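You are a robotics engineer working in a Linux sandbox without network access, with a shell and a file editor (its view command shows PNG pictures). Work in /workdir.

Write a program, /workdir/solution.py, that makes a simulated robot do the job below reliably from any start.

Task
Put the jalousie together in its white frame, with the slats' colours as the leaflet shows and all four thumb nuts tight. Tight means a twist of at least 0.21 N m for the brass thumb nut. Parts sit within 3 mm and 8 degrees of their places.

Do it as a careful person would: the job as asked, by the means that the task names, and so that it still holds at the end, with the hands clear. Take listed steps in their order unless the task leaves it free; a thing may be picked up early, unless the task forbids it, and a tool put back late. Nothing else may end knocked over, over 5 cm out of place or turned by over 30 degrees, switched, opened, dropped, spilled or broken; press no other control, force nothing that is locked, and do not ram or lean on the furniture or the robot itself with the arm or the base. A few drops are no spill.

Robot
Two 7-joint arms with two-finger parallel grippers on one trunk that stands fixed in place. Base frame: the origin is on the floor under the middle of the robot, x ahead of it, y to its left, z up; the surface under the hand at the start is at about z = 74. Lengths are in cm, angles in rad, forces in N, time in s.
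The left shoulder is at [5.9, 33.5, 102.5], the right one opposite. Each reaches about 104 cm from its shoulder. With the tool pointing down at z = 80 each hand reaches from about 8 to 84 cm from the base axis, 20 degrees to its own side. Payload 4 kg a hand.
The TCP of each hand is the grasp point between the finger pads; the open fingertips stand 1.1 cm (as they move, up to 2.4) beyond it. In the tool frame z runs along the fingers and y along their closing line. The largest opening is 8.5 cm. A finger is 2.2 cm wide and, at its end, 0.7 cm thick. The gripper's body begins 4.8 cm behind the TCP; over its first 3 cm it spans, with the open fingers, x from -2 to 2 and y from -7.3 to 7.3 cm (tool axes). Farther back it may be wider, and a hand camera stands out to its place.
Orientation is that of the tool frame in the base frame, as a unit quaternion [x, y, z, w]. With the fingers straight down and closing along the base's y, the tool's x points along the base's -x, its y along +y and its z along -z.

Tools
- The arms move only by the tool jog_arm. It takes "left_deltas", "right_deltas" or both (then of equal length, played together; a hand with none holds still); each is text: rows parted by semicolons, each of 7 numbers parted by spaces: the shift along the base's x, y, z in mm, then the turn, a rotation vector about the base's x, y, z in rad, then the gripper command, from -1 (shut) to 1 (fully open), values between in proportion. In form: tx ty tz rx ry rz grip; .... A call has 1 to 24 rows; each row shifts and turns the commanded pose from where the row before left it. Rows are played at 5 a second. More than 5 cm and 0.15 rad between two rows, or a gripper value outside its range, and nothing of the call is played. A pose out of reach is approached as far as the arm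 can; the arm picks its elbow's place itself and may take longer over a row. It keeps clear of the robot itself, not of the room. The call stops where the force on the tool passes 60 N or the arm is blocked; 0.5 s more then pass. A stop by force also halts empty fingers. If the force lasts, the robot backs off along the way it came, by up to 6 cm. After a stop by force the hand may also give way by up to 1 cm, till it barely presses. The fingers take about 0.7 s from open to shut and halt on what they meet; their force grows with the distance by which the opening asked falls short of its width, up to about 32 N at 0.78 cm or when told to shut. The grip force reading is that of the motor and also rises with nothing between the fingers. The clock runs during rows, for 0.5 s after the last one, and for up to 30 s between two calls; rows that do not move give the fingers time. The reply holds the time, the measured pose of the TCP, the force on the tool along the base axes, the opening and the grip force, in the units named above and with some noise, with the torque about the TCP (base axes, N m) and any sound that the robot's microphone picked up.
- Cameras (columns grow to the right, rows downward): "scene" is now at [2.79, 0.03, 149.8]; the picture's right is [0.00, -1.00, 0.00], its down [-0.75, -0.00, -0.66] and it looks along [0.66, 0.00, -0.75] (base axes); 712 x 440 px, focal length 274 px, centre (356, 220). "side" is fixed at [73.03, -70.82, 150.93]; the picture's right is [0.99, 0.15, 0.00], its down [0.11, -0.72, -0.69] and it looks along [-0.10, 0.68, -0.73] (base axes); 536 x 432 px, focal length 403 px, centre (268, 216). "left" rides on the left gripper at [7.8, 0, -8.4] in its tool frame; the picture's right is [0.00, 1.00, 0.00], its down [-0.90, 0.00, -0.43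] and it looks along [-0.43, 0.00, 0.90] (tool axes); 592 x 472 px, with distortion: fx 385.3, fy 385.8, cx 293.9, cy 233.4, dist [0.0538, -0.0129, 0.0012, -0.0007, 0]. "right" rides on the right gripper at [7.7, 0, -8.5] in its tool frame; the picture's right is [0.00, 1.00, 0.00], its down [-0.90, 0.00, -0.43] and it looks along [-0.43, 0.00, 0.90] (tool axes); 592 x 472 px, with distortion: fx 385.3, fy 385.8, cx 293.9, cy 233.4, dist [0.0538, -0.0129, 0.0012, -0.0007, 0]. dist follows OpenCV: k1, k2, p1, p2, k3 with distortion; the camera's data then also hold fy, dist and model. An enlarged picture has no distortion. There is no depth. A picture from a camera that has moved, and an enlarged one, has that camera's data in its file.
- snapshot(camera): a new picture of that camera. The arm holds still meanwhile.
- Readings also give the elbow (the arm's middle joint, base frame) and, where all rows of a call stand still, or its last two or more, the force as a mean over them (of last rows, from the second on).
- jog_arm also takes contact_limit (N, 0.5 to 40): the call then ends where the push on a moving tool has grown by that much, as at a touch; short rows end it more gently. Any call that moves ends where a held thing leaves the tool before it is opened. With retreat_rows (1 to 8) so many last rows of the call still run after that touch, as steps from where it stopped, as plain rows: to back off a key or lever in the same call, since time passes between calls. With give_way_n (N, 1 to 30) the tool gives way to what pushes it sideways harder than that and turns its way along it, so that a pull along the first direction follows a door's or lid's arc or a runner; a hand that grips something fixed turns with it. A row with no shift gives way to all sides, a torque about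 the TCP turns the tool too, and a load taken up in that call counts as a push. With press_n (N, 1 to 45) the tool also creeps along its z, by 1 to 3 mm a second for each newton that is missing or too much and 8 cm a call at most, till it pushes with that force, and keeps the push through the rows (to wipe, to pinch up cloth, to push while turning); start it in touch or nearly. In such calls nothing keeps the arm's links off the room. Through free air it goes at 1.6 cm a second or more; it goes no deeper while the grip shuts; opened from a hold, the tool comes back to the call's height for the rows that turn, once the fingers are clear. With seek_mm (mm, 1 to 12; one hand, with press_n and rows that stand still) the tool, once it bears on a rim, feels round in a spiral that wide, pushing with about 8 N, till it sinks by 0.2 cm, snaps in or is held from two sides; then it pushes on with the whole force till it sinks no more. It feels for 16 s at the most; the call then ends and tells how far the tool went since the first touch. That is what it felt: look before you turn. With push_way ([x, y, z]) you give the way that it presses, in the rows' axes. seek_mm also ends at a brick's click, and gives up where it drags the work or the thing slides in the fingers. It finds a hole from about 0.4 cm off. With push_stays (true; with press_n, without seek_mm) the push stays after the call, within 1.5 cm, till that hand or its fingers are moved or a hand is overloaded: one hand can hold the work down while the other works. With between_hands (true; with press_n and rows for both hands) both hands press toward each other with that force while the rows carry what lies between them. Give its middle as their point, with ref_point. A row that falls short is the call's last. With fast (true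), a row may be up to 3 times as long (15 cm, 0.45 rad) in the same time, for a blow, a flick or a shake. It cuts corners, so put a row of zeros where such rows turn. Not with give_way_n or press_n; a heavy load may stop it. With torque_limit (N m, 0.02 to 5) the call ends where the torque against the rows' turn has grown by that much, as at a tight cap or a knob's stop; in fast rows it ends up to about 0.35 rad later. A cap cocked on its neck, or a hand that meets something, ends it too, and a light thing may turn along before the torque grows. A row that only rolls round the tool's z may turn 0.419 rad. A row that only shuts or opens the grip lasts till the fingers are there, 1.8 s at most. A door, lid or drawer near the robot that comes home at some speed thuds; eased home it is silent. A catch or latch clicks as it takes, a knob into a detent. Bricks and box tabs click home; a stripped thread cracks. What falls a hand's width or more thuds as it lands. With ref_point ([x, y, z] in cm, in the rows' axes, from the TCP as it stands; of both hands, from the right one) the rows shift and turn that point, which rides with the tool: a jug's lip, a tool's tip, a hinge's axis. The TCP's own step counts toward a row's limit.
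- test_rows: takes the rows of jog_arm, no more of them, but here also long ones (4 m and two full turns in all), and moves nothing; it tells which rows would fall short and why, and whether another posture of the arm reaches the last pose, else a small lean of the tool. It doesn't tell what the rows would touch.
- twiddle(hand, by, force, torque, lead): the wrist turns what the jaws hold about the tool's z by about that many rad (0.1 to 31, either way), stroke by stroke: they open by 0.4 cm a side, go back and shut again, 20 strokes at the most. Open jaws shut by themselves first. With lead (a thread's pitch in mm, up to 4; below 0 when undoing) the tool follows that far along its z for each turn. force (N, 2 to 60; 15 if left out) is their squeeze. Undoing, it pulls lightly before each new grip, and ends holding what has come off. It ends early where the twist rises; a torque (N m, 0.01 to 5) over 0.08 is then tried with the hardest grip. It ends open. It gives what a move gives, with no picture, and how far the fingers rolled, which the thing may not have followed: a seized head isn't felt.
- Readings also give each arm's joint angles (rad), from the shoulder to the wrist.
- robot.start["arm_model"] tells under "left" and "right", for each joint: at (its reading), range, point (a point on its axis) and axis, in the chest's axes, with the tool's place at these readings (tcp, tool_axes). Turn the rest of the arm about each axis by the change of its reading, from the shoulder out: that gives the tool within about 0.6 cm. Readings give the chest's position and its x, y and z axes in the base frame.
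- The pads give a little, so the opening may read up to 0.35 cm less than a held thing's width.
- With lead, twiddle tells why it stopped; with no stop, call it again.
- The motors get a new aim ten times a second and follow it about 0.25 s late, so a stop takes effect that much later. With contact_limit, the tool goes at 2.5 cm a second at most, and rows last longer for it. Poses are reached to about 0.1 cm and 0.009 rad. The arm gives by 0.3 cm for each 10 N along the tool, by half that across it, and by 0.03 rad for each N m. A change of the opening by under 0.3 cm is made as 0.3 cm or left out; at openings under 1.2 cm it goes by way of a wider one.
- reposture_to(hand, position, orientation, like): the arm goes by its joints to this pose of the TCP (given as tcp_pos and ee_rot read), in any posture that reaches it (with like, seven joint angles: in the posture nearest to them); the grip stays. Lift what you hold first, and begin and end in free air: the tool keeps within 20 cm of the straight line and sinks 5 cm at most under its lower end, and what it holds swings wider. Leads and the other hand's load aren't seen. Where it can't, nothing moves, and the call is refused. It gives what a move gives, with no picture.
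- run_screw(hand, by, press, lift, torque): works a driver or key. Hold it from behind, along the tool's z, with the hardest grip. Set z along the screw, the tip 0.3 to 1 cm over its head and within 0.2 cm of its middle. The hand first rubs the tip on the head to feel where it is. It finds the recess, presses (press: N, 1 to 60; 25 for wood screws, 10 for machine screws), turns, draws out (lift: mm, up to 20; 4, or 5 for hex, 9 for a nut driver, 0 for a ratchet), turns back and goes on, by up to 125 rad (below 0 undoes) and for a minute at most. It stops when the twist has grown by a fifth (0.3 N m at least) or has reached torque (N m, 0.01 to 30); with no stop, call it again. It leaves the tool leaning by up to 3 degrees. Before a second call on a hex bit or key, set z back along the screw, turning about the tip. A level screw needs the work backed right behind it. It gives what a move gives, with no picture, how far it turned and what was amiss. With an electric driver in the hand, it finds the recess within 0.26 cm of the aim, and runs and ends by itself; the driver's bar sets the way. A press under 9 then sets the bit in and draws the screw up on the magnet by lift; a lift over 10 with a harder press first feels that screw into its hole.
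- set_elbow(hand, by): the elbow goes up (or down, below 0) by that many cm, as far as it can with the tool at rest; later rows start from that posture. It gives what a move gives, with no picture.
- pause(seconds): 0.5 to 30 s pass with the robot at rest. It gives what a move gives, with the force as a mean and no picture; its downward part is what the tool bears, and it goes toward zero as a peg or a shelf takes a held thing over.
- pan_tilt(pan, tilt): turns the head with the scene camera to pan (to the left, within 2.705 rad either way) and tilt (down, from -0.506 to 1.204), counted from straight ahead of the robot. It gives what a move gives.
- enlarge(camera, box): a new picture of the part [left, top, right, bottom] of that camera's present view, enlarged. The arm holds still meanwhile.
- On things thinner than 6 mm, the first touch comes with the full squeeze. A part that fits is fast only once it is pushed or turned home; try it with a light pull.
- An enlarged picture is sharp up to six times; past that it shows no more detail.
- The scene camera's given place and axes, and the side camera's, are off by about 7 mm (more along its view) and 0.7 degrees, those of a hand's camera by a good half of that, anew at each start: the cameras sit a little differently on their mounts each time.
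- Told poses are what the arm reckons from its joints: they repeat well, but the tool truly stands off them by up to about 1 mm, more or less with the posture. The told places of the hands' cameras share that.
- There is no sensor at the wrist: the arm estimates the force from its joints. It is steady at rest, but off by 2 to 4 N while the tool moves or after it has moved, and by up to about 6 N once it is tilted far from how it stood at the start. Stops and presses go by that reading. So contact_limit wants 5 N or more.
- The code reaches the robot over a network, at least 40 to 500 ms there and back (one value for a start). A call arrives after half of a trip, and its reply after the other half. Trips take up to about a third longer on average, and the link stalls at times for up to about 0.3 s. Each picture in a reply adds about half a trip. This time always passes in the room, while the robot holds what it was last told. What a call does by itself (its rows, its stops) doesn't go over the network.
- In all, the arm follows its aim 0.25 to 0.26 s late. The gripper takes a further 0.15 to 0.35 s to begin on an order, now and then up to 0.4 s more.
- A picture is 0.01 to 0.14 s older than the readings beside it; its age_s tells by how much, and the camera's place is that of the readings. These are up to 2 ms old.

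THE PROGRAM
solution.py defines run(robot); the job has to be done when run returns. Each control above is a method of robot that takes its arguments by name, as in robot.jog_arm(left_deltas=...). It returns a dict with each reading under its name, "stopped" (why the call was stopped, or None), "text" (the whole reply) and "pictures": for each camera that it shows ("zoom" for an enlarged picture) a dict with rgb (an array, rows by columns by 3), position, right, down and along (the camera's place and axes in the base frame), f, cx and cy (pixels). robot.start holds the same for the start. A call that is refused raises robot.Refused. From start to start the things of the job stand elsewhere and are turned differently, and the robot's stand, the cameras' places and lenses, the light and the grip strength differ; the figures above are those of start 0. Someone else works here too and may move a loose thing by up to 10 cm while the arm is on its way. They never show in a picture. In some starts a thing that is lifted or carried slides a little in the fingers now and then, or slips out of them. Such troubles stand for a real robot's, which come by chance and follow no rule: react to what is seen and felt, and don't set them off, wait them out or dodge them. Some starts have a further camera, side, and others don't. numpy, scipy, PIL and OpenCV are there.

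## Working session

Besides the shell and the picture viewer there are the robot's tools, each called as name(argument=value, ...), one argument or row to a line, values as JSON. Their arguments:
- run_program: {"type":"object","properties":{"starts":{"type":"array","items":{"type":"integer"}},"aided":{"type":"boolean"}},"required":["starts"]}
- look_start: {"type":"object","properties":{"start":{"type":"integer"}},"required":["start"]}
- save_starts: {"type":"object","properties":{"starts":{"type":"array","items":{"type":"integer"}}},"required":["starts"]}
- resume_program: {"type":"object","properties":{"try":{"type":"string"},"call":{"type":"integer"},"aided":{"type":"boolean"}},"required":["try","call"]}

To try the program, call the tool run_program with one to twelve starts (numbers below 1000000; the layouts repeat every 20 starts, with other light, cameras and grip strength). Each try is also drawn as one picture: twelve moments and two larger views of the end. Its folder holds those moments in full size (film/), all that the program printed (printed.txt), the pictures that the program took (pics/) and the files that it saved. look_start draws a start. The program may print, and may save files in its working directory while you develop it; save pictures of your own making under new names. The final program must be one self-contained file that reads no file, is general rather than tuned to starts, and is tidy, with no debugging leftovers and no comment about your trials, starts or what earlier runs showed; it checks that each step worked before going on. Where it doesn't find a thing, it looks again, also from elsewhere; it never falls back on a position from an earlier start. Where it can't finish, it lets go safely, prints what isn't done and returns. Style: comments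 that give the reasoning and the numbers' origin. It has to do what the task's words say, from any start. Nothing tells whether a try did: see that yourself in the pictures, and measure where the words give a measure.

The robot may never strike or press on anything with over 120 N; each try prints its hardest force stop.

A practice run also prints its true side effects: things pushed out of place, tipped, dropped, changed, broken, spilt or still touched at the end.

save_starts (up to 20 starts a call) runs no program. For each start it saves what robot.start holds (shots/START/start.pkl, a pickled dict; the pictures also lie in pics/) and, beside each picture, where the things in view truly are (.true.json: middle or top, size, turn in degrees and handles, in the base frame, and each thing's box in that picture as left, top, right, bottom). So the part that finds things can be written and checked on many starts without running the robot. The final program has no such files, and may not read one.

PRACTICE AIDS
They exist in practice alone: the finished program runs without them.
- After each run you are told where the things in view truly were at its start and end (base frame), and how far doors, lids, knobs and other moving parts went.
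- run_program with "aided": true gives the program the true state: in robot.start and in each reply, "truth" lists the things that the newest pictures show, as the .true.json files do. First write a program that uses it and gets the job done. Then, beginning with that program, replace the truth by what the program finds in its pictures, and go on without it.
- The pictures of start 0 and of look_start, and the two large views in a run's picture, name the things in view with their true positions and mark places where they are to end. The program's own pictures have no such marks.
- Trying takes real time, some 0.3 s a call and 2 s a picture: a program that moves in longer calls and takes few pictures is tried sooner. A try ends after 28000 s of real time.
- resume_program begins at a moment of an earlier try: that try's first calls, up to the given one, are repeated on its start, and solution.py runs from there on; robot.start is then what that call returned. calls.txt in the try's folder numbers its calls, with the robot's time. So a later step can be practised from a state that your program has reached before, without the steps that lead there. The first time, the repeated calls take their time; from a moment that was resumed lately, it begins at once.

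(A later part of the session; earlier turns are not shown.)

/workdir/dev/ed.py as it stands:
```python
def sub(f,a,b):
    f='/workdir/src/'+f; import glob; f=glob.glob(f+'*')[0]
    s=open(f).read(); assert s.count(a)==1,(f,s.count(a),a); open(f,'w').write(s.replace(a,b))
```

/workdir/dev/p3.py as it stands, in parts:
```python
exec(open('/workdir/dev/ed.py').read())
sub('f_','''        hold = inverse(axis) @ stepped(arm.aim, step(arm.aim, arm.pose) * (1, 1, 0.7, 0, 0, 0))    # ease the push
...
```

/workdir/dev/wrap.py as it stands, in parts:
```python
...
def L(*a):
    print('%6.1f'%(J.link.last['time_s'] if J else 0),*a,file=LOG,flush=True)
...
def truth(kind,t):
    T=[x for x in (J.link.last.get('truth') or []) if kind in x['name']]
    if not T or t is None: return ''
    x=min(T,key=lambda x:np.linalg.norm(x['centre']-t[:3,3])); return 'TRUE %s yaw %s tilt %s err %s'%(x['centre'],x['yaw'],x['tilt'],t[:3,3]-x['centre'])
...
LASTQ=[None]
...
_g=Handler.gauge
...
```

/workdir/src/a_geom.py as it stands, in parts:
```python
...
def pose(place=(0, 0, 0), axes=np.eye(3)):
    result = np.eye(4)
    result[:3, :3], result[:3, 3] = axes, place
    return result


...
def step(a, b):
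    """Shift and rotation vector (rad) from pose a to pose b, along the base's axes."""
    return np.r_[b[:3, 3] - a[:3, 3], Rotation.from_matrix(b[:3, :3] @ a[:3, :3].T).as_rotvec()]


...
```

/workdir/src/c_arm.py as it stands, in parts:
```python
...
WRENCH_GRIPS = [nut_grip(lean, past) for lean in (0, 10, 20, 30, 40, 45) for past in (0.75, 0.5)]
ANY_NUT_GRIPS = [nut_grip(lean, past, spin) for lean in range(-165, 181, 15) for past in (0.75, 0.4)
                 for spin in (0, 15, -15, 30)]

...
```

```bash
cd /workdir && sed -n 270,500p src/f_job.py; cat dev/wrap.py; cat build.sh; cat dev/q6.py; cat dev/t.py
```

```text
TIGHT = 0.21        # N m, as the task asks
NUT_WIDTH = 2.52    # the jaws' gap when they lie square on a nut
PITCH = 0.125       # the studs' thread
NUT_SEAT = 1.9      # a tight nut's middle over the frame: the batten and half of itself
NUT_START = 0.6     # a nut drops this far over a stud before the thread bites


class Job(Handler):
    """The leaflet's steps. Each can be run again after a trouble, from wherever the parts then are."""

    def __init__(self, robot):
        super().__init__(robot)
        self.colours = None

    def get_ready(self):
        for arm in self.arms:
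            arm.move(pose(arm.home[:3, 3], arm.aim[:3, :3]))
            arm.swing_to(arm.home)
        self.calibrate()
        self.map_table()
        self.colours = self.read_leaflet()
        for part in self.slats + self.battens:
            part.lose()
        self.find_stock(self.battens, ON_TRAY, TRAY)
        self.find_stock(self.slats, IN_RACK, RACK)

    def next_part(self, parts, place):
        """Go on with one that went astray, else take the nearest; one that is hemmed in waits."""
        return min((part for part in parts if not part.fitted), key=lambda part: (
            part.blocked, part.sure, 0 if part.pose is None else np.linalg.norm(part.pose[:3, 3] - place)))

    def fit_bar(self, part, seat, put_in):
        """Bring a slat or batten to its seat, unless it already hangs in its guides, and see it home."""
        self.locate(part)
        corners = apply(inverse(seat) @ part.nearest_flip(part.pose, seat), part.kind.shape.corners) - part.kind.shape.corners
        guided = np.abs(corners[:, 1]).max() < 0.3 and np.abs(corners[:, 0].mean()) < 0.25 and corners[:, 2].max() < (3.5 if part.kind is SLAT else 1.8)
        arm = self.right if guided else put_in()
        if guided:
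            self.look(arm, seat[:3, 3], 22)
        for _ in range(3):
            if self.check_seat(arm, part, seat) < 0.22:     # the task allows 3 mm
                part.fitted = True
                return
            if np.abs((inverse(seat) @ part.pose)[:2, 3]).max() > 0.3 or (part.kind is BATTEN and apply(part.pose, part.kind.shape.corners)[:, 2].max() > seat[2, 3] + 2.6):
                break
            self.push_home(arm, part, seat)
        raise Trouble("the %s isn't home" % part.kind.name)

    def fit_slat(self, index):
        mouth = self.frame @ shift(y=SLOT_MOUTHS[index]) @ turn("x", SLOT_LEAN)
        slat = self.next_part([slat for slat in self.slats if slat.colour == self.colours[index]], mouth[:3, 3])

        def put_in():
            # 1.5 cm in, the slot guides the slat and its weight takes it home. Only the right hand can lean
            # the slots' way. The aim is a little to the right: from there the slanted push slides it in.
            goal = mouth @ shift(z=2 - 1.5)
            arm = self.fetch(slat, [Goal(0, [goal])], SLOT_GRIPS, [self.right]).arm
            self.lower_in(arm, goal, -mouth[:3, 2], 1.7, 1.3, [(-0.06, -0.03), (-0.17, -0.05), (0.05, -0.05), (-0.06, -0.11), (-0.06, 0.05), (-0.06, -0.18)])
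            self.release(arm, 0.65)
            return arm

        self.fit_bar(slat, mouth @ shift(z=-2.39), put_in)

    def fit_batten(self, side):
        seat = self.frame @ shift(side * STUD_X, 0, 0.5) @ turn("z", 90)
        self.spot_nuts()        # they may lie in the fingers' way
        batten = self.next_part(self.battens, seat[:3, 3])

        def put_in():
            # Where the far studs are out of an upright hand's reach, the batten comes rolled toward the robot.
            # It then goes only 6 mm onto them, as its holes allow, and falls level when it is let go.
            depths = {0: 1.6, 4: 1.0, 8: 0.6, 11: 0.55}
            goals = [Goal(roll / 3, [self.frame @ shift(side * STUD_X, 0, STUD_TOP - depth + 0.3) @ turn("y", -roll)
                                     @ turn("z", yaw) @ shift(z=0.2)]) for roll, depth in depths.items() for yaw in (90, -90)]
            plan = self.fetch(batten, goals, BATTEN_GRIPS, self.arms)
            goal = plan.goal.poses[0]
            depth = self.frame[2, 3] + STUD_TOP + 0.5 - goal[2, 3]
            self.lower_in(plan.arm, goal, -UP, depth, 0.38, [(0, 0), (0.1, 0), (-0.1, 0), (0, 0), (0, 0.1), (0, -0.1)])
            self.release(plan.arm)
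            return plan.arm

        self.fit_bar(batten, seat, put_in)

    def fit_nut(self, x, y):
        stud = self.frame @ shift(x * STUD_X, y * STUD_Y, STUD_TOP)
        self.spot_nuts()
        nut = self.next_part([nut for nut in self.nuts if nut.pose is not None and not nut.fitted] or self.nuts, stud[:3, 3])
        self.locate(nut)

        def strokes(t, yaws):
            """The wrist turns 120 degrees at a time where it has the room, else 60."""
            return [Goal((120 - size) / 40, [t @ turn("z", yaw - share * size) for share in (0, 0.5, 1)])
                    for size in (120, 60) for yaw in yaws]

        local = inverse(stud) @ nut.pose
        if np.hypot(*local[:2, 3]) < 0.3 and local[2, 3] < 0.6 and local[2, 2] > 0.98:     # on the stud already
            plan = self.plan(nut, nut.pose, strokes(nut.pose, range(0, 360, 60)), WRENCH_GRIPS, self.arms)
            if not plan:
                raise Trouble("no grip fits the nut on its stud")
            plan = plan._replace(flip=inverse(nut.pose) @ plan.goal.poses[0], skew=np.eye(4))
            self.park(self.other(plan.arm))
            self.close_on(plan.arm, nut, plan)
        else:
            plan = self.fetch(nut, strokes(stud @ shift(z=0.9 - NUT_START), range(0, 360, 15)), WRENCH_GRIPS, self.arms)
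            around = [(0, 0)] + [(r * np.cos(a), r * np.sin(a)) for r in (0.13, 0.25) for a in np.arange(4) * np.pi / 2 + 6 * r]
            self.lower_in(plan.arm, plan.goal.poses[0] @ shift(z=-0.1), -UP, NUT_START + 0.1, 0.35, around)
        self.screw(plan.arm, round(apart(plan.goal.poses[0], plan.goal.poses[2])[1]))
        self.park(*self.arms)
        seat = self.frame @ shift(x * STUD_X, y * STUD_Y, NUT_SEAT)
        nut.pose, nut.sure = None, False
        view = self.register(self.zoom(seat[:3, 3] - 5 * y * self.frame[:3, 1], 15), NUT.shape.placed(seat))
        heights = [[seat @ shift(z=z) @ turn("z", spin) for z in np.arange(-0.2, 1.3, 0.1)] for spin in range(0, 60, 4)]
        nut.pose = self.best_of(nut, [view], np.array(heights), (0.03, 0.03, 0.2, 0.5, 0.5, 5))
        if nut.pose is None or apart(nut.pose, seat)[0] > 0.25:
            raise Trouble("the nut isn't down on the batten")
        nut.fitted = nut.sure = True

    def screw(self, arm, stroke):
        """Run the gripped nut down its stud, stroke by stroke, and pull it tight.

        A nut that bears pries the jaws apart. Asked to shut 2 mm under its width, they yield at about
        0.3 N m, which spares the thread; at their full force they yield at about 0.55 N m.
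        """
        nut = arm.let_go()
        axis, nut.sure = pose(nut.pose[:3, 3]), False
        # The stud has drawn the hand onto its axis. The push from above stays, for the thread to bite.
        hold = inverse(axis) @ pose((*arm.pose[:2, 3], arm.aim[2, 3]), arm.aim[:3, :3])
        travel = max(0, axis[2, 3] - self.frame[2, 3] - NUT_SEAT)
        light, opening = NUT_WIDTH - 0.22, NUT_WIDTH + 1.2      # open, they are 4 mm clear of the corners
        turned, twists = 0, []

        def wind(by, squeeze):
            """Turn the nut on, following the thread down; at each stroke's end the hand takes a new grip."""
            nonlocal turned
            rows, end = [(arm.aim, squeeze)] * (squeeze != arm.asked), turned + by
            while turned < end:
                began = turned // stroke * stroke
                turned = min(end, turned + 8.58, began + stroke)        # a row may turn 8.59 degrees
                level = axis @ shift(z=-min(travel, turned / 360 * PITCH))
                rows.append((level @ turn("z", began - turned) @ hold, squeeze))
                if turned == began + stroke:
                    rows += [(level @ turn("z", a) @ hold, opening) for a in np.linspace(-stroke, 0, stroke // 60 * 7 + 1)]
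                    rows.append((level @ hold, squeeze))
            if not arm.play(*zip(*rows), give=1.0):
                raise Trouble("the wrist can't turn the nut")
            if not NUT_WIDTH - 0.15 < arm.gap < 3.0:
                raise Trouble("the nut has left its stud")

        def twist_felt():
            arm.play([arm.aim] * 3, give=1.0)
            lever = (arm.pose[:3, 3] - axis[:3, 3]) / 100
            return arm.reading("torque")[2] + np.cross(lever, arm.reading("ft_force"))[2]

        def pull_tight():
            for _ in range(12):         # on, till the jaws lie square on the nut again
                if arm.gap < NUT_WIDTH + 0.06:
                    break
                wind(6, light)
            least = WIDE
            for _ in range(12):
                wind(2.5, 0)
                least = min(least, arm.gap)
                if arm.gap > least + 0.06:
                    # The reading drifts, so the twist is what goes when the jaws open. One such
                    # measure is good to 0.12 N m.
                    gripped = twist_felt()
                    arm.jaws(opening)
                    twists.append(gripped - twist_felt())
                    return np.mean(twists[-3:]) > TIGHT + 0.12 / np.sqrt(len(twists[-3:]))
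            return False

        while turned < (travel / PITCH + 3) * 360:
            wind(80, light)     # not by whole sixths, after which pried jaws would have shut again unnoticed
            if arm.gap > NUT_WIDTH + 0.08 and pull_tight():
                arm.play(trace([arm.aim, arm.aim @ back(4)], 1.0))
                return
        raise Trouble("the nut turns without getting tight")

    def stages(self):
        """The leaflet's order of work. Within a stage the order is free."""
        ends, sides = ((1, "far"), (-1, "near")), ((1, "left"), (-1, "right"))
        return [[("finding the kit", self.get_ready)],
                [("slat %d" % (index + 1), functools.partial(self.fit_slat, index)) for index in range(8)],
                [("the %s batten" % end, functools.partial(self.fit_batten, x)) for x, end in ends],
                [("the %s %s nut" % (end, side), functools.partial(self.fit_nut, x, y)) for x, end in ends for y, side in sides]]

    def attempt(self, name, action):
        """Do one step, with a fresh look after each trouble; tells whether it got done."""
        for _ in range(5):
            try:
                action()
                return True
            except (Trouble, self.link.robot.Refused) as why:
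                print("%s: %s" % (name, why))
            try:
                if self.bare is not None:
                    self.stand_down()
                    self.map_table()
            except (Trouble, self.link.robot.Refused) as why:
                print("while making room:", why)
        return False


def run(robot):
    job = Job(robot)
    undone = []
    for stage in job.stages():
        # A step that fails gets another round after the others of its stage, whose parts may be in its way.
        for _ in range(0 if undone else 3):
            stage = [step for step in stage if not job.attempt(*step)]
        undone += [name for name, _ in stage]
    if job.bare is not None:
        job.attempt("taking the hands away", job.stand_down)
    print("Not done: " + ", ".join(undone) if undone else "The jalousie is together.")


# ======================================================================== dev wrapper
import pickle, time, sys, traceback, os, warnings
warnings.filterwarnings('ignore',message='Gimbal')
np.set_printoptions(precision=2, suppress=True, linewidth=200)
LOG=open('log.txt','w'); J=None; NPIC=[0]; FITS=[]; NCALL=[0]
def L(*a):
    print('%6.1f'%(J.link.last['time_s'] if J else 0),*a,file=LOG,flush=True)
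def sh(t): return 'None' if t is None else '%s%s'%(t[:3,3].round(2),Rotation.from_matrix(t[:3,:3]).as_euler('xyz',degrees=True).round(1))
def truth(kind,t):
    T=[x for x in (J.link.last.get('truth') or []) if kind in x['name']]
    if not T or t is None: return ''
    x=min(T,key=lambda x:np.linalg.norm(x['centre']-t[:3,3])); return 'TRUE %s yaw %s tilt %s err %s'%(x['centre'],x['yaw'],x['tilt'],t[:3,3]-x['centre'])
def after(cls,name,fn):
    old=getattr(cls,name)
    def new(self,*a,**k):
        t0=time.process_time(); r=old(self,*a,**k); fn(self,r,time.process_time()-t0,*a,**k); return r
    setattr(cls,name,new)
def _call(s,r,dt,control,**k):
    NCALL[0]+=1
    if control in('snapshot','enlarge'): NPIC[0]+=1
    if r.get('stopped'): L('  STOP',r['stopped'][:110])
    extra=[l for l in r['text'].split('\n') if any(w in l.lower() for w in('sound','heard','microph','thud','crack','click'))]
    if extra: L('  SOUND',extra)
after(Link,'call',_call)
after(View,'__init__',lambda s,r,dt,*a,**k:setattr(s,'n',NPIC[0]))
LASTQ=[None]
def _q(s,r,dt,t):
    LASTQ[0]=(len(FITS),[v.n for v in s.views],np.round(r,2).tolist())
    FITS.append(dict(views=[(v.n,v.pose.copy()) for v in s.views],shape=[k for k in('FRAME','SLAT_SHAPE','BATTEN_SHAPE','NUT_SHAPE') if globals()[k] is s.shape][0],t=t,q=r))
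after(Fit,'quality',_q)
after(Finder,'detect',lambda s,r,dt,part,*a,**k:L('  detect',part.kind.name,sh(r),LASTQ[0],'%.1fs'%dt,truth(part.kind.name,r)))
after(Finder,'frame_in',lambda s,r,dt,*a:L('  frame_in',sh(r),LASTQ[0]))
after(Finder,'register',lambda s,r,dt,v,*a:L('  register',step(s.frame,FITS[-1]['t'])*[1,1,1,57.3,57.3,57.3],LASTQ[0]))
after(Finder,'calibrate',lambda s,r,dt:L('CAL',sh(s.frame),{k:sh(m) for k,m in s.mounts.items()},truth('frame',s.frame)))
after(Finder,'read_leaflet',lambda s,r,dt:L('LEAFLET',r))
after(Finder,'blobs',lambda s,r,dt,v,p:L('  blobs',p.kind.name,v.n,[np.median(b,axis=0).round(0).tolist() for b in r[:8]]))
def _plan(s,r,dt,part,start,*a,**k):
    if start is not part.pose and dt<0.5: return
    L('  plan',part.kind.name,start[:3,3].round(1),'%.1fs'%dt,r and '%s cost %.1f w %.1f grip %s skew %.0f goal %s'%(r.arm.name,r.cost,r.grip.width,sh(r.grip.tool@DOWN),apart(r.skew,np.eye(4))[1],sh(r.goal.poses[0])))
after(Bench,'plan',_plan)
def _feel(s,r,dt,t,**k): L('  feel',s.name,'short %.2f'%r,'err',step(t,s.pose)*[1,1,1,57.3,57.3,57.3],'F',s.reading('ft_force'),'q',s.reading('joint angles').round(1),truth(s.held.kind.name,s.pose@s.grasp) if s.held else '')
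after(Arm,'feel',_feel)
after(Arm,'can_follow',lambda s,r,dt,p:r or L('  CANNOT FOLLOW',s.name,sh(s.aim),sh(p[-1]),s.reading('joint angles')))
after(Arm,'swing_to',lambda s,r,dt,t:np.allclose(t,s.home) or L('  SWING',s.name,sh(t),s.reading('joint angles')))
after(Handler,'close_on',lambda s,r,dt,arm,part,plan:L('  held',arm.name,'gap',arm.gap,arm.reading('gripper_force'),truth(part.kind.name,arm.pose@arm.grasp)))
after(Handler,'check_seat',lambda s,r,dt,*a:L('  seat off %.2f'%r))
_g=Handler.gauge
def gauge(s,arm):
    b=arm.pose@arm.grasp; _g(s,arm); a=arm.pose@arm.grasp; L('  gauge',step(b,a)*[1,1,1,57.3,57.3,57.3],LASTQ[0],truth(arm.held.kind.name,a))
Handler.gauge=gauge
_pl=Arm.play
DROP=None; RNG=np.random.default_rng(0); DROPS=[0]
def play(s,poses,gaps=(),**k):
    fr=sys._getframe(1)
    if DROP and s.held and fr.f_code.co_name=='move' and fr.f_back.f_code.co_name=='travel' and DROPS[0]>0 and RNG.random()<DROP:
        DROPS[0]-=1; n=int(RNG.integers(0,max(1,len(poses)-2))); poses=(list(poses)+[poses[-1]]*4)[:n+4]
        L('  INJECT',s.held.kind.name,s.name,'row',n,sh(poses[min(n+1,len(poses)-1)]@s.grasp))
        return _pl(s,poses+[poses[-1]]*2,[0]*n+[s.width+0.5]*5+[0],**k)
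    r=_pl(s,poses,gaps,**k)
    if fr.f_code.co_name=='wind':
        if s.gap>2.57 or s.asked==0 or not r or np.abs(s.reading('ft_force')).max()>9: L('  stroke',len(poses),r,'T',s.reading('torque'),'F',s.reading('ft_force'),'gap',s.gap,s.reading('gripper_force'),truth('nut',s.pose)[:46])
    elif len(poses)==3 and all(p is poses[0] for p in poses): L('  still T',s.reading('torque'),'F',s.reading('ft_force'),'gap',s.gap)
    if not r and 'contact_limit' not in k: L('  NOT ARRIVED',s.name,sh(s.pose),sh(poses[-1]),s.reading('joint angles'),repr(s.link.last['text'][:300]))
    return r
Arm.play=play
after(Finder,'follow_frame',lambda s,r,dt:L('  frame',sh(s.frame),LASTQ[0]))
def dump(name):
    st={k:v for k,v in J.__dict__.items() if k not in('link','left','right','arms')}
    arms=[{k:v for k,v in a.__dict__.items() if k!='link'} for a in J.arms]
    def enc(o):
        if isinstance(o,Part): return dict(o.__dict__,kind=o.kind.name,_t='Part')
        if isinstance(o,Solid): return dict(o.__dict__,_t='Solid')
        if isinstance(o,View): return dict(o.__dict__,cache={},blind=[],image=o.image.astype(np.uint8),_t='View')
        if isinstance(o,list): return [enc(x) for x in o]
        if isinstance(o,dict): return {k:enc(v) for k,v in o.items()}
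        return o
    pickle.dump(enc(dict(st=st,arms=arms,call=NCALL[0],last={k:v for k,v in J.link.last.items() if k not in('pictures','arm_model')})),open(name+'.pkl','wb'))
def restore(robot,path):
    def dec(o):
        if isinstance(o,list): return [dec(x) for x in o]
        if isinstance(o,dict) and '_t' in o:
            x=object.__new__(globals()[o.pop('_t')]); x.__dict__.update(o)
            if isinstance(x,Part): x.kind={'slat':SLAT,'batten':BATTEN,'nut':NUT}[x.kind]
            if isinstance(x,View): x.image=x.image.astype(np.float32)
            return x
        if isinstance(o,dict): return {k:dec(v) for k,v in o.items()}
        return o
    d=dec(pickle.load(open(path,'rb'))); j=object.__new__(Job); j.__dict__.update(d['st']); j.link=Link(robot); j.link.last={**d['last'],**robot.start}
    j.arms=[]
    for a in d['arms']: x=object.__new__(Arm); x.__dict__.update(a); x.link=j.link; j.arms.append(x)
    j.left,j.right=j.arms; NCALL[0]=d['call']; return j
def run(robot):
    global J
    J=restore(robot,RESUME) if RESUME else Job(robot)
    global RNG; RNG=np.random.default_rng(int(abs(robot.start['left_tcp_pos'][0])*1000)+SEED)
    steps=sum(J.stages(),[]); todo=list(range(FIRST,len(steps))) if ONLY is None else ONLY; ok=True
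    try:
        if HOOK: HOOK(J,steps)
        for i in todo:
            name,action=steps[i]; dump('s%02d'%i); L('STEP',i,name,'call',NCALL[0]); DROPS[0]=1
            def act():
                try: action()
                except Trouble as e: L('TROUBLE',e); raise
            if not J.attempt(name,act): ok=False; print('FAILED',name)
        dump('end'); L('END call',NCALL[0]); J.attempt('away',J.stand_down)
    except Exception: L(traceback.format_exc()); print(traceback.format_exc().strip().split("\n")[-1][:200]); ok=False
    pickle.dump(FITS,open('fits.pkl','wb')); print('done' if ok else 'NOT DONE','t',J.link.last['time_s'],'pics',NPIC[0])
SEED=0; RESUME=None; FIRST=0; ONLY=None; HOOK=None
def once(s,n,a):
    a(); return True
after(Finder,'best_of',lambda s,r,dt,part,*a,**k:L('  best_of',part.kind.name,sh(r),LASTQ[0],'%.1fs'%dt,truth(part.kind.name,r)))
#!/bin/bash
# usage: build.sh            -> plain program ; build.sh 'python lines' -> with the dev wrapper
cd /workdir; cat src/[a-f]_*.py > solution.py
if [ $# -gt 0 ]; then cat dev/wrap.py >> solution.py; echo "$1" >> solution.py; fi
python3 -c "import ast;ast.parse(open('/workdir/solution.py').read())" && wc -l solution.py
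exec(open('/workdir/dev/t.py').read())
j=state('016_start12','end')
for p in j.slats+j.battens+j.nuts: p.blocked=0
nut=[n for n in j.nuts if not n.fitted][0]; print(show(nut.pose))
spots=[(1+i*.2,t) for i,t in enumerate(itertools.islice(j.spots(nut,nut.pose[:3,3]),3))]
j.take=lambda p,plan:None
def pr(plan): print(plan and (plan.arm.name,round(plan.cost,1),plan.grip.width,show(nut.pose@plan.flip@plan.grip.tool@DOWN),show(plan.goal.poses[0]),show(plan.goal.poses[0]@plan.grip.tool@DOWN)))
t0=time.time(); pr(j.take_aside(nut,spots)); print(time.time()-t0)
for t in (spots[0][1]@DOWN, moved(spots[0][1]@turn('x',90)@turn('z',30),.35*UP), moved(spots[0][1]@turn('z',70)@turn('x',90)@turn('z',30),.35*UP),moved(spots[0][1]@turn('z',180)@turn('x',90)@turn('z',30),.35*UP),moved(spots[0][1]@turn('z',-90)@turn('x',90)@turn('z',30),.35*UP)):
    nut.pose=t; t0=time.time(); print(show(t)); pr(j.take_aside(nut,spots)); print(time.time()-t0)
import pickle,time,sys,json,glob,os
for f in ('a_geom','b_vision','c_arm','d_bench','e_find','f_job'): exec(open('/workdir/src/%s.py'%f).read())
np.set_printoptions(precision=2,suppress=True,linewidth=170)
def rd(n): return sorted(glob.glob('/workdir/runs/%s*'%n))[0]
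def pic(run,name):
    p=glob.glob(rd(run)+'/pics/%s*.png'%name)[0]; d=json.load(open(p[:-4]+'.json')); d['rgb']=cv2.imread(p)[...,::-1].copy(); return d
def draw(v,items,k=1):
    im=cv2.resize(np.clip(v.image,0,255).astype(np.uint8),None,fx=k,fy=k,interpolation=cv2.INTER_CUBIC)
    for sh,t in items:
        s=sh.edges_seen(apply(inverse(t),v.eye)[None])[0]
        for p in v.project(apply(t,sh.edge[s]))[0]:
            if np.abs(p).max()<3000: cv2.circle(im,tuple(np.round(((p+.5)*k-.5)*16).astype(int)),12,(255,0,255),-1,cv2.LINE_AA,4)
    return im
def crop(v,items,p,r,size=300):
    c=v.project(np.array(p,float))[0]; n=r*v.scale(np.array(p,float)); k=size/(2*n)
    M=np.array([[k,0,size/2-k*c[0]],[0,k,size/2-k*c[1]]]); im=cv2.warpAffine(np.clip(v.image,0,255).astype(np.uint8),M,(size,size),flags=cv2.INTER_CUBIC)
    for sh,t in items:
        s=sh.edges_seen(apply(inverse(t),v.eye)[None])[0]
        for q in v.project(apply(t,sh.edge[s]))[0]:
            if np.abs(q).max()<3000: cv2.circle(im,tuple(np.round((M@np.r_[q,1])*16).astype(int)),14,(255,0,255),-1,cv2.LINE_AA,4)
    return im
def mont(ims,cols,sc=1):
    w=max(i.shape[1] for i in ims);h=max(i.shape[0] for i in ims); W=np.zeros((-(-len(ims)//cols)*h,cols*w,3),np.uint8)
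    for k,i in enumerate(ims): W[(k//cols)*h:(k//cols)*h+i.shape[0],(k%cols)*w:(k%cols)*w+i.shape[1]]=i
    cv2.imwrite('/workdir/view/a.png',cv2.resize(W,None,fx=sc,fy=sc,interpolation=cv2.INTER_AREA)[...,::-1])
def pics(run,names,cols=2,sc=1): mont([pic(run,n)['rgb'] for n in names],cols,sc)
def show(t): return None if t is None else np.r_[t[:3,3],Rotation.from_matrix(t[:3,:3]).as_euler('xyz',degrees=True)]
def rect(v,x0,x1,y0,y1,z,s):
    X,Y=np.meshgrid(np.arange(x1,x0,-1/s),np.arange(y1,y0,-1/s),indexing='ij'); uv=v.project(np.stack([X,Y,0*X+z],-1))[0].astype(np.float32)
    return np.clip(cv2.remap(v.image,uv[...,0],uv[...,1],cv2.INTER_LINEAR),0,255).astype(np.uint8)
_P={}
def nth(run,n):
    if run not in _P: _P[run]=sorted([p for p in glob.glob(rd(run)+'/pics/*.png') if not os.path.basename(p).startswith('000_')],key=lambda p:int(os.path.basename(p).split('_')[0]))
    p=_P[run][n-1]; d=json.load(open(p[:-4]+'.json')); d['rgb']=cv2.imread(p)[...,::-1].copy(); d['name']=os.path.basename(p); return d
_F={}
def fits(run):
    if run not in _F: _F[run]=pickle.load(open(rd(run)+'/fits.pkl','rb'))
    return _F[run]
def fv(run,k):
    f=fits(run)[k]; vs=[]
    for n,p in f['views']:
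        d=nth(run,n); v=View(d); v.pose=p; v.name=d['name']; vs.append(v)
    return vs,globals()[f['shape']],f['t']
def state(run,name='end'):
    def dec(o):
        if isinstance(o,list): return [dec(x) for x in o]
        if isinstance(o,dict) and '_t' in o:
            x=object.__new__(globals()[o.pop('_t')]); x.__dict__.update(o)
            if isinstance(x,Part): x.kind={'slat':SLAT,'batten':BATTEN,'nut':NUT}[x.kind]
            if isinstance(x,View): x.image=x.image.astype(np.float32)
            return x
        if isinstance(o,dict): return {k:dec(v) for k,v in o.items()}
        return o
    d=dec(pickle.load(open(rd(run)+'/%s.pkl'%name,'rb'))); j=object.__new__(Job); j.__dict__.update(d['st']); j.link=object.__new__(Link); j.link.last=d['last']
    j.arms=[]
    for a in d['arms']: x=object.__new__(Arm); x.__dict__.update(a); x.link=j.link; j.arms.append(x)
    j.left,j.right=j.arms; return j
def showfit(run,ks,k=1,cols=2):
    ims=[]
    for i in ks:
        vs,sh,t=fv(run,i); ims+=[draw(v,[(sh,t)],k) for v in vs]
    mont(ims,cols)
```

```bash
cd /workdir && cat dev/ed.py && python3 - <<'E'
exec(open('dev/ed.py').read())
sub('c_','''for lean in range(-165, 181, 15) for past in (0.75, 0.4)
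                 for spin in (0, 15, -15, 30)]''','''for lean in range(-165, 181, 15) for past in (0.75, 0.4, 0.05, -0.2)
                 for spin in (0, 15, -15, 30)]''')
s=open('dev/wrap.py').read()
s=s.replace("b=arm.pose@arm.grasp; _g(s,arm); a=arm.pose@arm.grasp; L('  gauge',step(b,a)*[1,1,1,57.3,57.3,57.3],LASTQ[0],truth(arm.held.kind.name,a))","b=arm.pose@arm.grasp; r=_g(s,arm); a=arm.pose@arm.grasp; L('  gauge',step(b,a)*[1,1,1,57.3,57.3,57.3],LASTQ[0],truth(arm.held.kind.name,a)); return r")
open('dev/wrap.py','w').write(s)
E
python3 dev/q6.py
```

```text
def sub(f,a,b):
    f='/workdir/src/'+f; import glob; f=glob.glob(f+'*')[0]
    s=open(f).read(); assert s.count(a)==1,(f,s.count(a),a); open(f,'w').write(s.replace(a,b))
[  76.38  -37.06   75.79 -179.84   -1.81   98.01]
('right', np.float64(13.4), np.float64(2.511473670974872), array([  75.71,  -38.78,   77.2 ,   -1.51,   46.48, -113.07]), array([  59.06,  -14.55,   75.44, -118.19,   56.77,  -24.07]), array([ 59.06, -15.49,  77.56,  -0.  , -30.  ,  90.07]))
2.8662655353546143
[  59.06  -14.55   74.9  -180.      0.     90.07]
('right', np.float64(11.9), np.float64(2.801184896238298), array([ 58.73, -13.33,  76.74,  -0.  ,  30.  , 105.07]), array([  59.06,  -14.55,   75.62, -107.19,   28.88, -158.42]), array([ 58.61, -13.12,  77.28, -19.9 , -42.73, -42.16]))
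3.3688151836395264
[ 59.06 -14.55  75.25  90.   -30.    90.07]
('right', np.float64(11.7), np.float64(2.9), array([ 59.91, -14.55,  77.11,  -0.  ,  15.  ,   0.07]), array([  59.05,  -10.55,   75.11,  -15.72,    8.89, -121.15]), array([ 58.3 ,  -9.25,  76.5 ,  -0.  , -57.  , -59.93]))
1.5265822410583496
[ 59.06 -14.55  75.25  90.   -30.   160.07]
('left', np.float64(10.2), np.float64(2.801184896238298), array([ 59.07, -12.84,  77.37, -17.19,  28.88,  61.58]), array([ 59.06, -14.55,  75.11,  -9.23,  15.52, -31.19]), array([ 57.54, -15.12,  77.31,   6.22, -42.41,  10.17]))
1.4290108680725098
[ 59.06 -14.55  75.25  90.   -30.   -89.93]
('left', np.float64(8.3), np.float64(2.9), array([ 57.74, -14.55,  76.92,   0.  , -30.  ,   0.07]), array([ 59.05, -10.55,  75.11,  15.72,  -8.89, 148.85]), array([  58.03,  -11.15,   76.88,   -0.  ,   42.  , -149.93]))
1.1078708171844482
[ 59.06 -14.55  75.25  90.   -30.     0.07]
('right', np.float64(8.6), np.float64(2.9), array([ 59.06, -15.87,  76.92,   0.  , -30.  ,  90.07]), array([ 59.06, -14.55,  75.11,  15.72,  -8.89,  58.85]), array([ 58.47, -13.53,  76.88,  -0.  ,  42.  , 120.07]))
1.2050223350524902
```

```bash
cd /workdir && ./build.sh 'pass' && ls runs | tail -5
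```

```text
1859 solution.py
016_start10
016_start12
016_start14
016_start19
016_start6
```

run_program(
  starts=[20,39,32],
  aided=true,
)

```text
start 20: the program ran to its end; ended at 2412 s after 1143 calls; force stops 0; side effects: none; picture: runs/017_start20/film.png
truly, at the start (base frame, cm): jalousie slat middle [75.5, 37.7, 76.8], turned -90.0 degrees; jalousie slat middle [75.5, 26.9, 76.8], turned -90.0 degrees; jalousie slat middle [75.5, 35.0, 76.8], turned -90.0 degrees; jalousie slat middle [75.5, 24.1, 76.8], turned -90.0 degrees; jalousie slat middle [75.5, 32.2, 76.8], turned -90.0 degrees; jalousie slat middle [75.5, 21.4, 76.8], turned -90.0 degrees; jalousie slat middle [75.5, 29.6, 76.8], turned -90.0 degrees; jalousie slat middle [75.5, 18.8, 76.8], turned -90.0 degrees; cover batten middle [72.2, -22.0, 76.3], turned 0.0 degrees; cover batten middle [72.2, -27.8, 76.3], turned 0.0 degrees; brass thumb nut middle [58.8, 4.9, 74.9], turned 52.0 degrees; brass thumb nut middle [67.0, -39.7, 75.2], turned 26.0 degrees; brass thumb nut middle [72.5, -41.4, 74.9], turned -28.0 degrees; brass thumb nut middle [74.7, -32.9, 75.7], turned 105.0 degrees; peg cap middle [63.0, -47.7, 75.8], turned -90.0 degrees; jalousie frame middle [74.0, -0.5, 77.3], turned -90.0 degrees
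truly, at the end (base frame, cm): jalousie slat middle [74.0, 8.9, 76.3], turned 90.0 degrees; jalousie slat middle [75.5, 26.9, 76.8], turned -90.0 degrees; jalousie slat middle [74.0, 3.5, 76.3], turned 90.0 degrees; jalousie slat middle [74.0, 6.2, 76.3], turned 90.0 degrees; jalousie slat middle [74.0, -1.9, 76.3], turned 90.0 degrees; jalousie slat middle [73.9, 0.8, 76.3], turned 90.0 degrees; jalousie slat middle [74.0, -7.3, 76.3], turned 90.0 degrees; jalousie slat middle [73.9, -4.6, 76.3], turned -90.0 degrees; cover batten middle [81.4, -0.5, 78.8], turned -90.0 degrees; cover batten middle [66.6, -0.5, 78.8], turned 90.0 degrees; brass thumb nut middle [81.5, 11.8, 80.2], turned 105.0 degrees; brass thumb nut middle [66.7, 11.9, 80.2], turned 149.0 degrees; brass thumb nut middle [66.5, -12.9, 80.2], turned 177.0 degrees; brass thumb nut middle [81.3, -13.0, 80.2], turned 74.0 degrees; trigger stick middle [63.0, -62.3, 80.7], turned -90.0 degrees; lever rest middle [63.0, -57.2, 78.3], turned -90.0 degrees
slat 1: a slat slipped out of the right hand
slat 1: the jaws missed the slat
slat 1: the jaws missed the slat
slat 1: the jaws missed the slat
slat 1: the jaws missed the slat
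FAILED slat 1
slat 3: the jaws missed the slat
slat 3: the jaws missed the slat
slat 3: the jaws missed the slat
the far batten: a batten slipped out of the left hand
the far left nut: the wrist can't turn the nut
the far right nut: the wrist can't turn the nut
the near left nut: the wrist can't turn the nut
the near right nut: a nut slipped out of the right hand
NOT DONE t 2411.9 pics 200

start 39: the program ran to its end; ended at 2115 s after 1053 calls; force stops 0; side effects: none; picture: runs/017_start39/film.png
truly, at the start (base frame, cm): jalousie slat middle [55.5, 32.6, 76.8], turned -90.0 degrees; jalousie slat middle [55.5, 21.8, 76.8], turned -90.0 degrees; jalousie slat middle [55.5, 29.9, 76.8], turned -90.0 degrees; jalousie slat middle [55.5, 19.1, 76.8], turned -90.0 degrees; jalousie slat middle [55.5, 27.2, 76.8], turned -90.0 degrees; jalousie slat middle [55.5, 16.4, 76.8], turned -90.0 degrees; jalousie slat middle [55.5, 24.5, 76.8], turned -90.0 degrees; jalousie slat middle [55.5, 13.7, 76.8], turned -90.0 degrees; cover batten middle [52.2, -27.0, 76.3], turned 0.0 degrees; cover batten middle [52.2, -32.8, 76.3], turned 0.0 degrees; brass thumb nut middle [41.4, -13.3, 74.9], turned 68.0 degrees; brass thumb nut middle [38.0, -40.1, 74.9], turned -175.0 degrees; brass thumb nut middle [47.9, -42.8, 75.7], turned 135.0 degrees; brass thumb nut middle [55.8, -37.6, 75.7], turned -37.0 degrees; jalousie frame middle [54.0, -5.5, 77.3], turned -90.0 degrees; jalousie leaflet middle [76.9, 15.7, 87.3], turned -90.0 degrees
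truly, at the end (base frame, cm): jalousie slat middle [54.0, 3.8, 76.3], turned 90.0 degrees; jalousie slat middle [53.9, 1.1, 76.3], turned -90.0 degrees; jalousie slat middle [53.9, -1.6, 76.3], turned 90.0 degrees; jalousie slat middle [54.0, -4.3, 76.3], turned -90.0 degrees; jalousie slat middle [53.9, -7.0, 76.3], turned 90.0 degrees; jalousie slat middle [54.0, -9.7, 76.3], turned -90.0 degrees; jalousie slat middle [54.0, -12.4, 76.3], turned -90.0 degrees; jalousie slat middle [54.0, -15.1, 76.3], turned -90.0 degrees; cover batten middle [61.4, -5.6, 78.8], turned 90.0 degrees; cover batten middle [46.6, -5.6, 78.8], turned 90.0 degrees; brass thumb nut middle [61.3, 6.8, 80.2], turned 96.0 degrees; brass thumb nut middle [46.5, 6.8, 80.2], turned -99.0 degrees; brass thumb nut middle [46.6, -18.0, 80.2], turned -177.0 degrees; brass thumb nut middle [61.4, -18.0, 80.2], turned -85.0 degrees; trigger stick middle [43.0, -67.3, 80.7], turned -90.0 degrees; lever rest middle [43.0, -62.2, 78.3], turned -90.0 degrees
slat 6: the slat isn't to be seen in its place
slat 8: the slat isn't to be seen in its place
slat 8: the slat isn't to be seen in its place
the far left nut: the nut has slid too far in the fingers
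the far left nut: the jaws missed the nut
done t 2114.5 pics 160

start 32: the program ran to its end; ended at 2035 s after 970 calls; force stops 0; side effects: none; picture: runs/017_start32/film.png
truly, at the start (base frame, cm): jalousie slat middle [75.5, 27.6, 76.8], turned -90.0 degrees; jalousie slat middle [75.5, 16.8, 76.8], turned -90.0 degrees; jalousie slat middle [75.5, 24.9, 76.8], turned -90.0 degrees; jalousie slat middle [75.5, 14.1, 76.8], turned -90.0 degrees; jalousie slat middle [75.5, 22.2, 76.8], turned -90.0 degrees; jalousie slat middle [75.5, 11.4, 76.8], turned -90.0 degrees; jalousie slat middle [75.5, 19.5, 76.8], turned -90.0 degrees; jalousie slat middle [75.5, 8.7, 76.8], turned -90.0 degrees; cover batten middle [72.2, -32.0, 76.3], turned 0.0 degrees; cover batten middle [72.2, -37.8, 76.3], turned 0.0 degrees; brass thumb nut middle [57.7, -42.3, 74.9], turned -96.0 degrees; brass thumb nut middle [77.5, -52.3, 74.9], turned -161.0 degrees; brass thumb nut middle [58.7, -47.8, 74.9], turned -12.0 degrees; brass thumb nut middle [68.7, -51.0, 74.9], turned -99.0 degrees; jalousie frame middle [74.0, -10.5, 77.3], turned -90.0 degrees
truly, at the end (base frame, cm): jalousie slat middle [74.0, -1.1, 76.3], turned 90.0 degrees; jalousie slat middle [74.0, -3.8, 76.3], turned 90.0 degrees; jalousie slat middle [74.1, -6.5, 76.3], turned 90.0 degrees; jalousie slat middle [73.9, -9.2, 76.3], turned 90.0 degrees; jalousie slat middle [74.0, -11.9, 76.3], turned 90.0 degrees; jalousie slat middle [74.0, -14.6, 76.3], turned -90.0 degrees; jalousie slat middle [74.0, -17.3, 76.3], turned 90.0 degrees; jalousie slat middle [74.0, -20.0, 76.3], turned -90.0 degrees; cover batten middle [81.5, -10.5, 78.8], turned 90.0 degrees; cover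 batten middle [66.7, -10.5, 78.8], turned 90.0 degrees; brass thumb nut middle [81.5, 1.9, 80.2], turned -165.0 degrees; brass thumb nut middle [81.3, -22.9, 80.2], turned 11.0 degrees; brass thumb nut middle [66.7, 2.0, 80.2], turned 28.0 degrees; brass thumb nut middle [66.5, -22.8, 80.2], turned -107.0 degrees; trigger stick middle [63.0, -72.3, 80.7], turned -90.0 degrees; lever rest middle [63.0, -67.2, 78.3], turned -90.0 degrees
the far left nut: the wrist can't turn the nut
the far right nut: the right arm stopped short (None)
the near right nut: the jaws missed the nut
the near right nut: the wrist can't turn the nut
done t 2034.8 pics 141
```

```bash
cd /workdir && cat sl.sh lg.sh && grep -n "TROUBLE\|SOUND\|STEP\|NOT ARR\|CANNOT" runs/017_start20/log.txt | cut -c1-330
```

```text
#!/bin/bash
# usage: sl.sh run t0 t1 [width] : compact log between two times
awk -v a=$2 -v b=$3 '$1+0>=a && $1+0<=b && /^ *[0-9]/' /workdir/runs/$1/log.txt | grep -v "${5:-register\|frame_in}" | sed 's/ q \[[^]]*\]//; s/err \[[^]]*\] F/F/; s/  */ /g; s/stopped in row/row/; s/; the commanded.*//; s/the force on the tool changed by as much as was asked/touch/; s/\[ /[/g' | cut -c1-${4:-150}
#!/bin/bash
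# usage: lg.sh run-prefix [grep pattern]
for d in /workdir/runs/$1*; do echo "== $d"; grep -E "${2:-STEP|TROUBLE|STOP|SOUND|SWING|CANNOT|NOT ARR|Error|seat|END}" $d/log.txt | cut -c1-${3:-170}; done
1:   0.0 STEP 0 finding the kit call 0
24:  92.2 STEP 1 slat 1 call 43
39: 149.2 TROUBLE a slat slipped out of the right hand
48: 182.7 TROUBLE the jaws missed the slat
50: 183.8   NOT ARRIVED right [ 55.58 -10.5   79.1 ][177.3   0.1  65.1] [ 55.6  -10.5   80.51][177.3   0.2  65. ] [ 0.1   0.91 -0.61  1.49  0.66  0.92  0.2 ] 'time_s: 183.8\nleft_tcp_pos: [32.01, 57.98, 99.99]\nleft_ee_rot: [1.0, -0.001, 0.001, 0.0]\nleft_ft_force: [-1.1, -1.0, -1.5]\nleft_torque: [0.32, -0.11, 0.08]\nleft_finge
59: 217.0 TROUBLE the jaws missed the slat
61: 218.2   NOT ARRIVED right [ 57.17 -11.08  78.57][177.3  -0.4  65.3] [ 57.1  -11.01  80.43][177.5  -0.3  65.2] [ 0.1   0.93 -0.59  1.46  0.64  0.92  0.25] 'time_s: 218.2\nleft_tcp_pos: [32.01, 57.98, 99.99]\nleft_ee_rot: [1.0, -0.001, 0.001, 0.0]\nleft_ft_force: [0.0, -0.4, -1.2]\nleft_torque: [0.25, 0.1, -0.03]\nleft_finger_
70: 252.5 TROUBLE the jaws missed the slat
72: 253.7   NOT ARRIVED right [ 58.62 -11.74  78.65][177.7   0.1  65.2] [ 58.54 -11.61  80.42][177.5   0.2  65. ] [ 0.1   0.95 -0.56  1.4   0.61  0.95  0.31] 'time_s: 253.7\nleft_tcp_pos: [32.01, 57.98, 99.99]\nleft_ee_rot: [1.0, -0.001, 0.001, -0.001]\nleft_ft_force: [0.1, -1.7, -1.3]\nleft_torque: [0.3, 0.01, 0.04]\nleft_finge
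81: 288.8   NOT ARRIVED right [ 59.37 -11.87  76.94][177.3  -0.2  66.3] [ 60.1  -12.43  76.41][176.3  -0.4  65.5] [ 0.11  0.97 -0.53  1.39  0.6   0.91  0.34] 'time_s: 288.8\nleft_tcp_pos: [31.96, 57.99, 100.02]\nleft_ee_rot: [1.0, -0.001, 0.001, 0.0]\nleft_ft_force: [0.7, -0.9, -1.2]\nleft_mean force: [0.7, -0.86, -1.15]\nleft_t
82: 288.8 TROUBLE the jaws missed the slat
84: 289.9   NOT ARRIVED right [ 59.88 -12.3   79.02][176.5  -0.3  65.7] [ 59.19 -11.8   80.94][177.3  -0.2  66.3] [ 0.1   0.94 -0.55  1.38  0.61  0.94  0.33] 'time_s: 289.9\nleft_tcp_pos: [32.0, 57.98, 100.01]\nleft_ee_rot: [1.0, -0.001, 0.001, -0.001]\nleft_ft_force: [0.4, -0.4, -1.1]\nleft_torque: [0.1, 0.19, 0.08]\nleft_finge
86: 296.4 STEP 2 slat 2 call 147
108: 364.0 STEP 3 slat 3 call 184
117: 398.2   NOT ARRIVED right [ 59.87 -14.74  76.99][177.2   0.1  69.1] [ 59.85 -14.94  76.39][177.    0.3  69. ] [ 0.06  0.96 -0.54  1.41  0.62  0.9   0.42] 'time_s: 398.2\nleft_tcp_pos: [32.01, 57.99, 100.01]\nleft_ee_rot: [1.0, -0.002, -0.002, -0.001]\nleft_ft_force: [0.6, -0.9, -1.9]\nleft_mean force: [1.1, -0.79, -1.75]\nl
118: 398.2 TROUBLE the jaws missed the slat
128: 432.9   NOT ARRIVED right [ 60.33 -16.97  77.  ][176.8  -0.1  77.6] [ 60.06 -17.08  76.46][177.2  -0.1  77.3] [-0.01  0.97 -0.58  1.44  0.66  0.89  0.58] 'time_s: 432.9\nleft_tcp_pos: [32.0, 57.99, 100.01]\nleft_ee_rot: [1.0, -0.002, -0.002, -0.001]\nleft_ft_force: [0.9, -1.5, -1.8]\nleft_mean force: [0.82, -1.85, -1.91]\nl
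129: 432.9 TROUBLE the jaws missed the slat
138: 471.2 TROUBLE the jaws missed the slat
170: 591.5 STEP 4 slat 4 call 297
191: 665.1 STEP 5 slat 5 call 336
212: 739.0 STEP 6 slat 6 call 375
234: 811.8 STEP 7 slat 7 call 414
256: 886.3 STEP 8 slat 8 call 453
278: 960.2 STEP 9 the far batten call 492
298: 996.6 TROUBLE a batten slipped out of the left hand
328:1067.3 STEP 10 the near batten call 543
356:1119.4 STEP 11 the far left nut call 569
381:1377.9   NOT ARRIVED left [80.69 12.02 83.57][178.7 -16.5 -36.7] [80.55 12.01 82.32][178.5 -16.3  -4.7] [ 0.14  1.19 -0.33  0.57  0.18  1.14  0.36] 'time_s: 1377.9\nleft_tcp_pos: [80.69, 12.02, 83.57]\nleft_ee_rot: [0.939, -0.313, 0.133, 0.056]\nleft_ft_force: [0.6, -1.7, -2.4]\nleft_torque: [0.43, 0.13, 0.03]\nleft_finger_g
382:1377.9 TROUBLE the wrist can't turn the nut
417:1448.2 STEP 12 the far right nut call 669
438:1697.3   NOT ARRIVED right [ 79.79 -12.93  83.16][179.7 -30.    3.8] [ 80.22 -13.17  81.95][179.6 -29.9   4.2] [ 0.43  0.97  0.23  1.16 -0.1   0.52 -0.2 ] 'time_s: 1697.3\nleft_tcp_pos: [31.97, 58.06, 99.96]\nleft_ee_rot: [1.0, -0.002, -0.001, 0.003]\nleft_ft_force: [0.5, -1.7, -0.2]\nleft_torque: [0.48, 0.19, 0.04]\nleft_fi
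439:1697.3 TROUBLE the wrist can't turn the nut
471:1772.2 STEP 13 the near left nut call 767
490:2025.6   NOT ARRIVED right [65.26 11.94 83.33][179.  -31.9   2. ] [65.76 11.56 81.99][178.8 -31.6  20.7] [ 1.13  1.07  0.73  1.14 -0.36  0.68 -0.58] 'time_s: 2025.6\nleft_tcp_pos: [31.96, 58.07, 99.96]\nleft_ee_rot: [1.0, -0.001, -0.001, 0.002]\nleft_ft_force: [0.0, -1.9, -1.7]\nleft_torque: [0.48, 0.05, -0.04]\nleft_finger_
491:2025.6 TROUBLE the wrist can't turn the nut
523:2101.4 STEP 14 the near right nut call 867
534:2128.3 TROUBLE a nut slipped out of the right hand
571:2406.4   NOT ARRIVED right [ 66.23 -13.09  86.87][-179.4    1.    -8. ] [ 66.31 -13.14  86.08][-179.6    1.2   -7.6] [ 0.29  0.94 -0.05  0.94  0.02  1.27 -0.47] 'time_s: 2406.4\nleft_tcp_pos: [32.03, 57.97, 100.05]\nleft_ee_rot: [1.0, -0.002, -0.002, 0.002]\nleft_ft_force: [0.3, -1.6, -1.7]\nleft_torque: [0.4, 0.25, -0.08]\n
```

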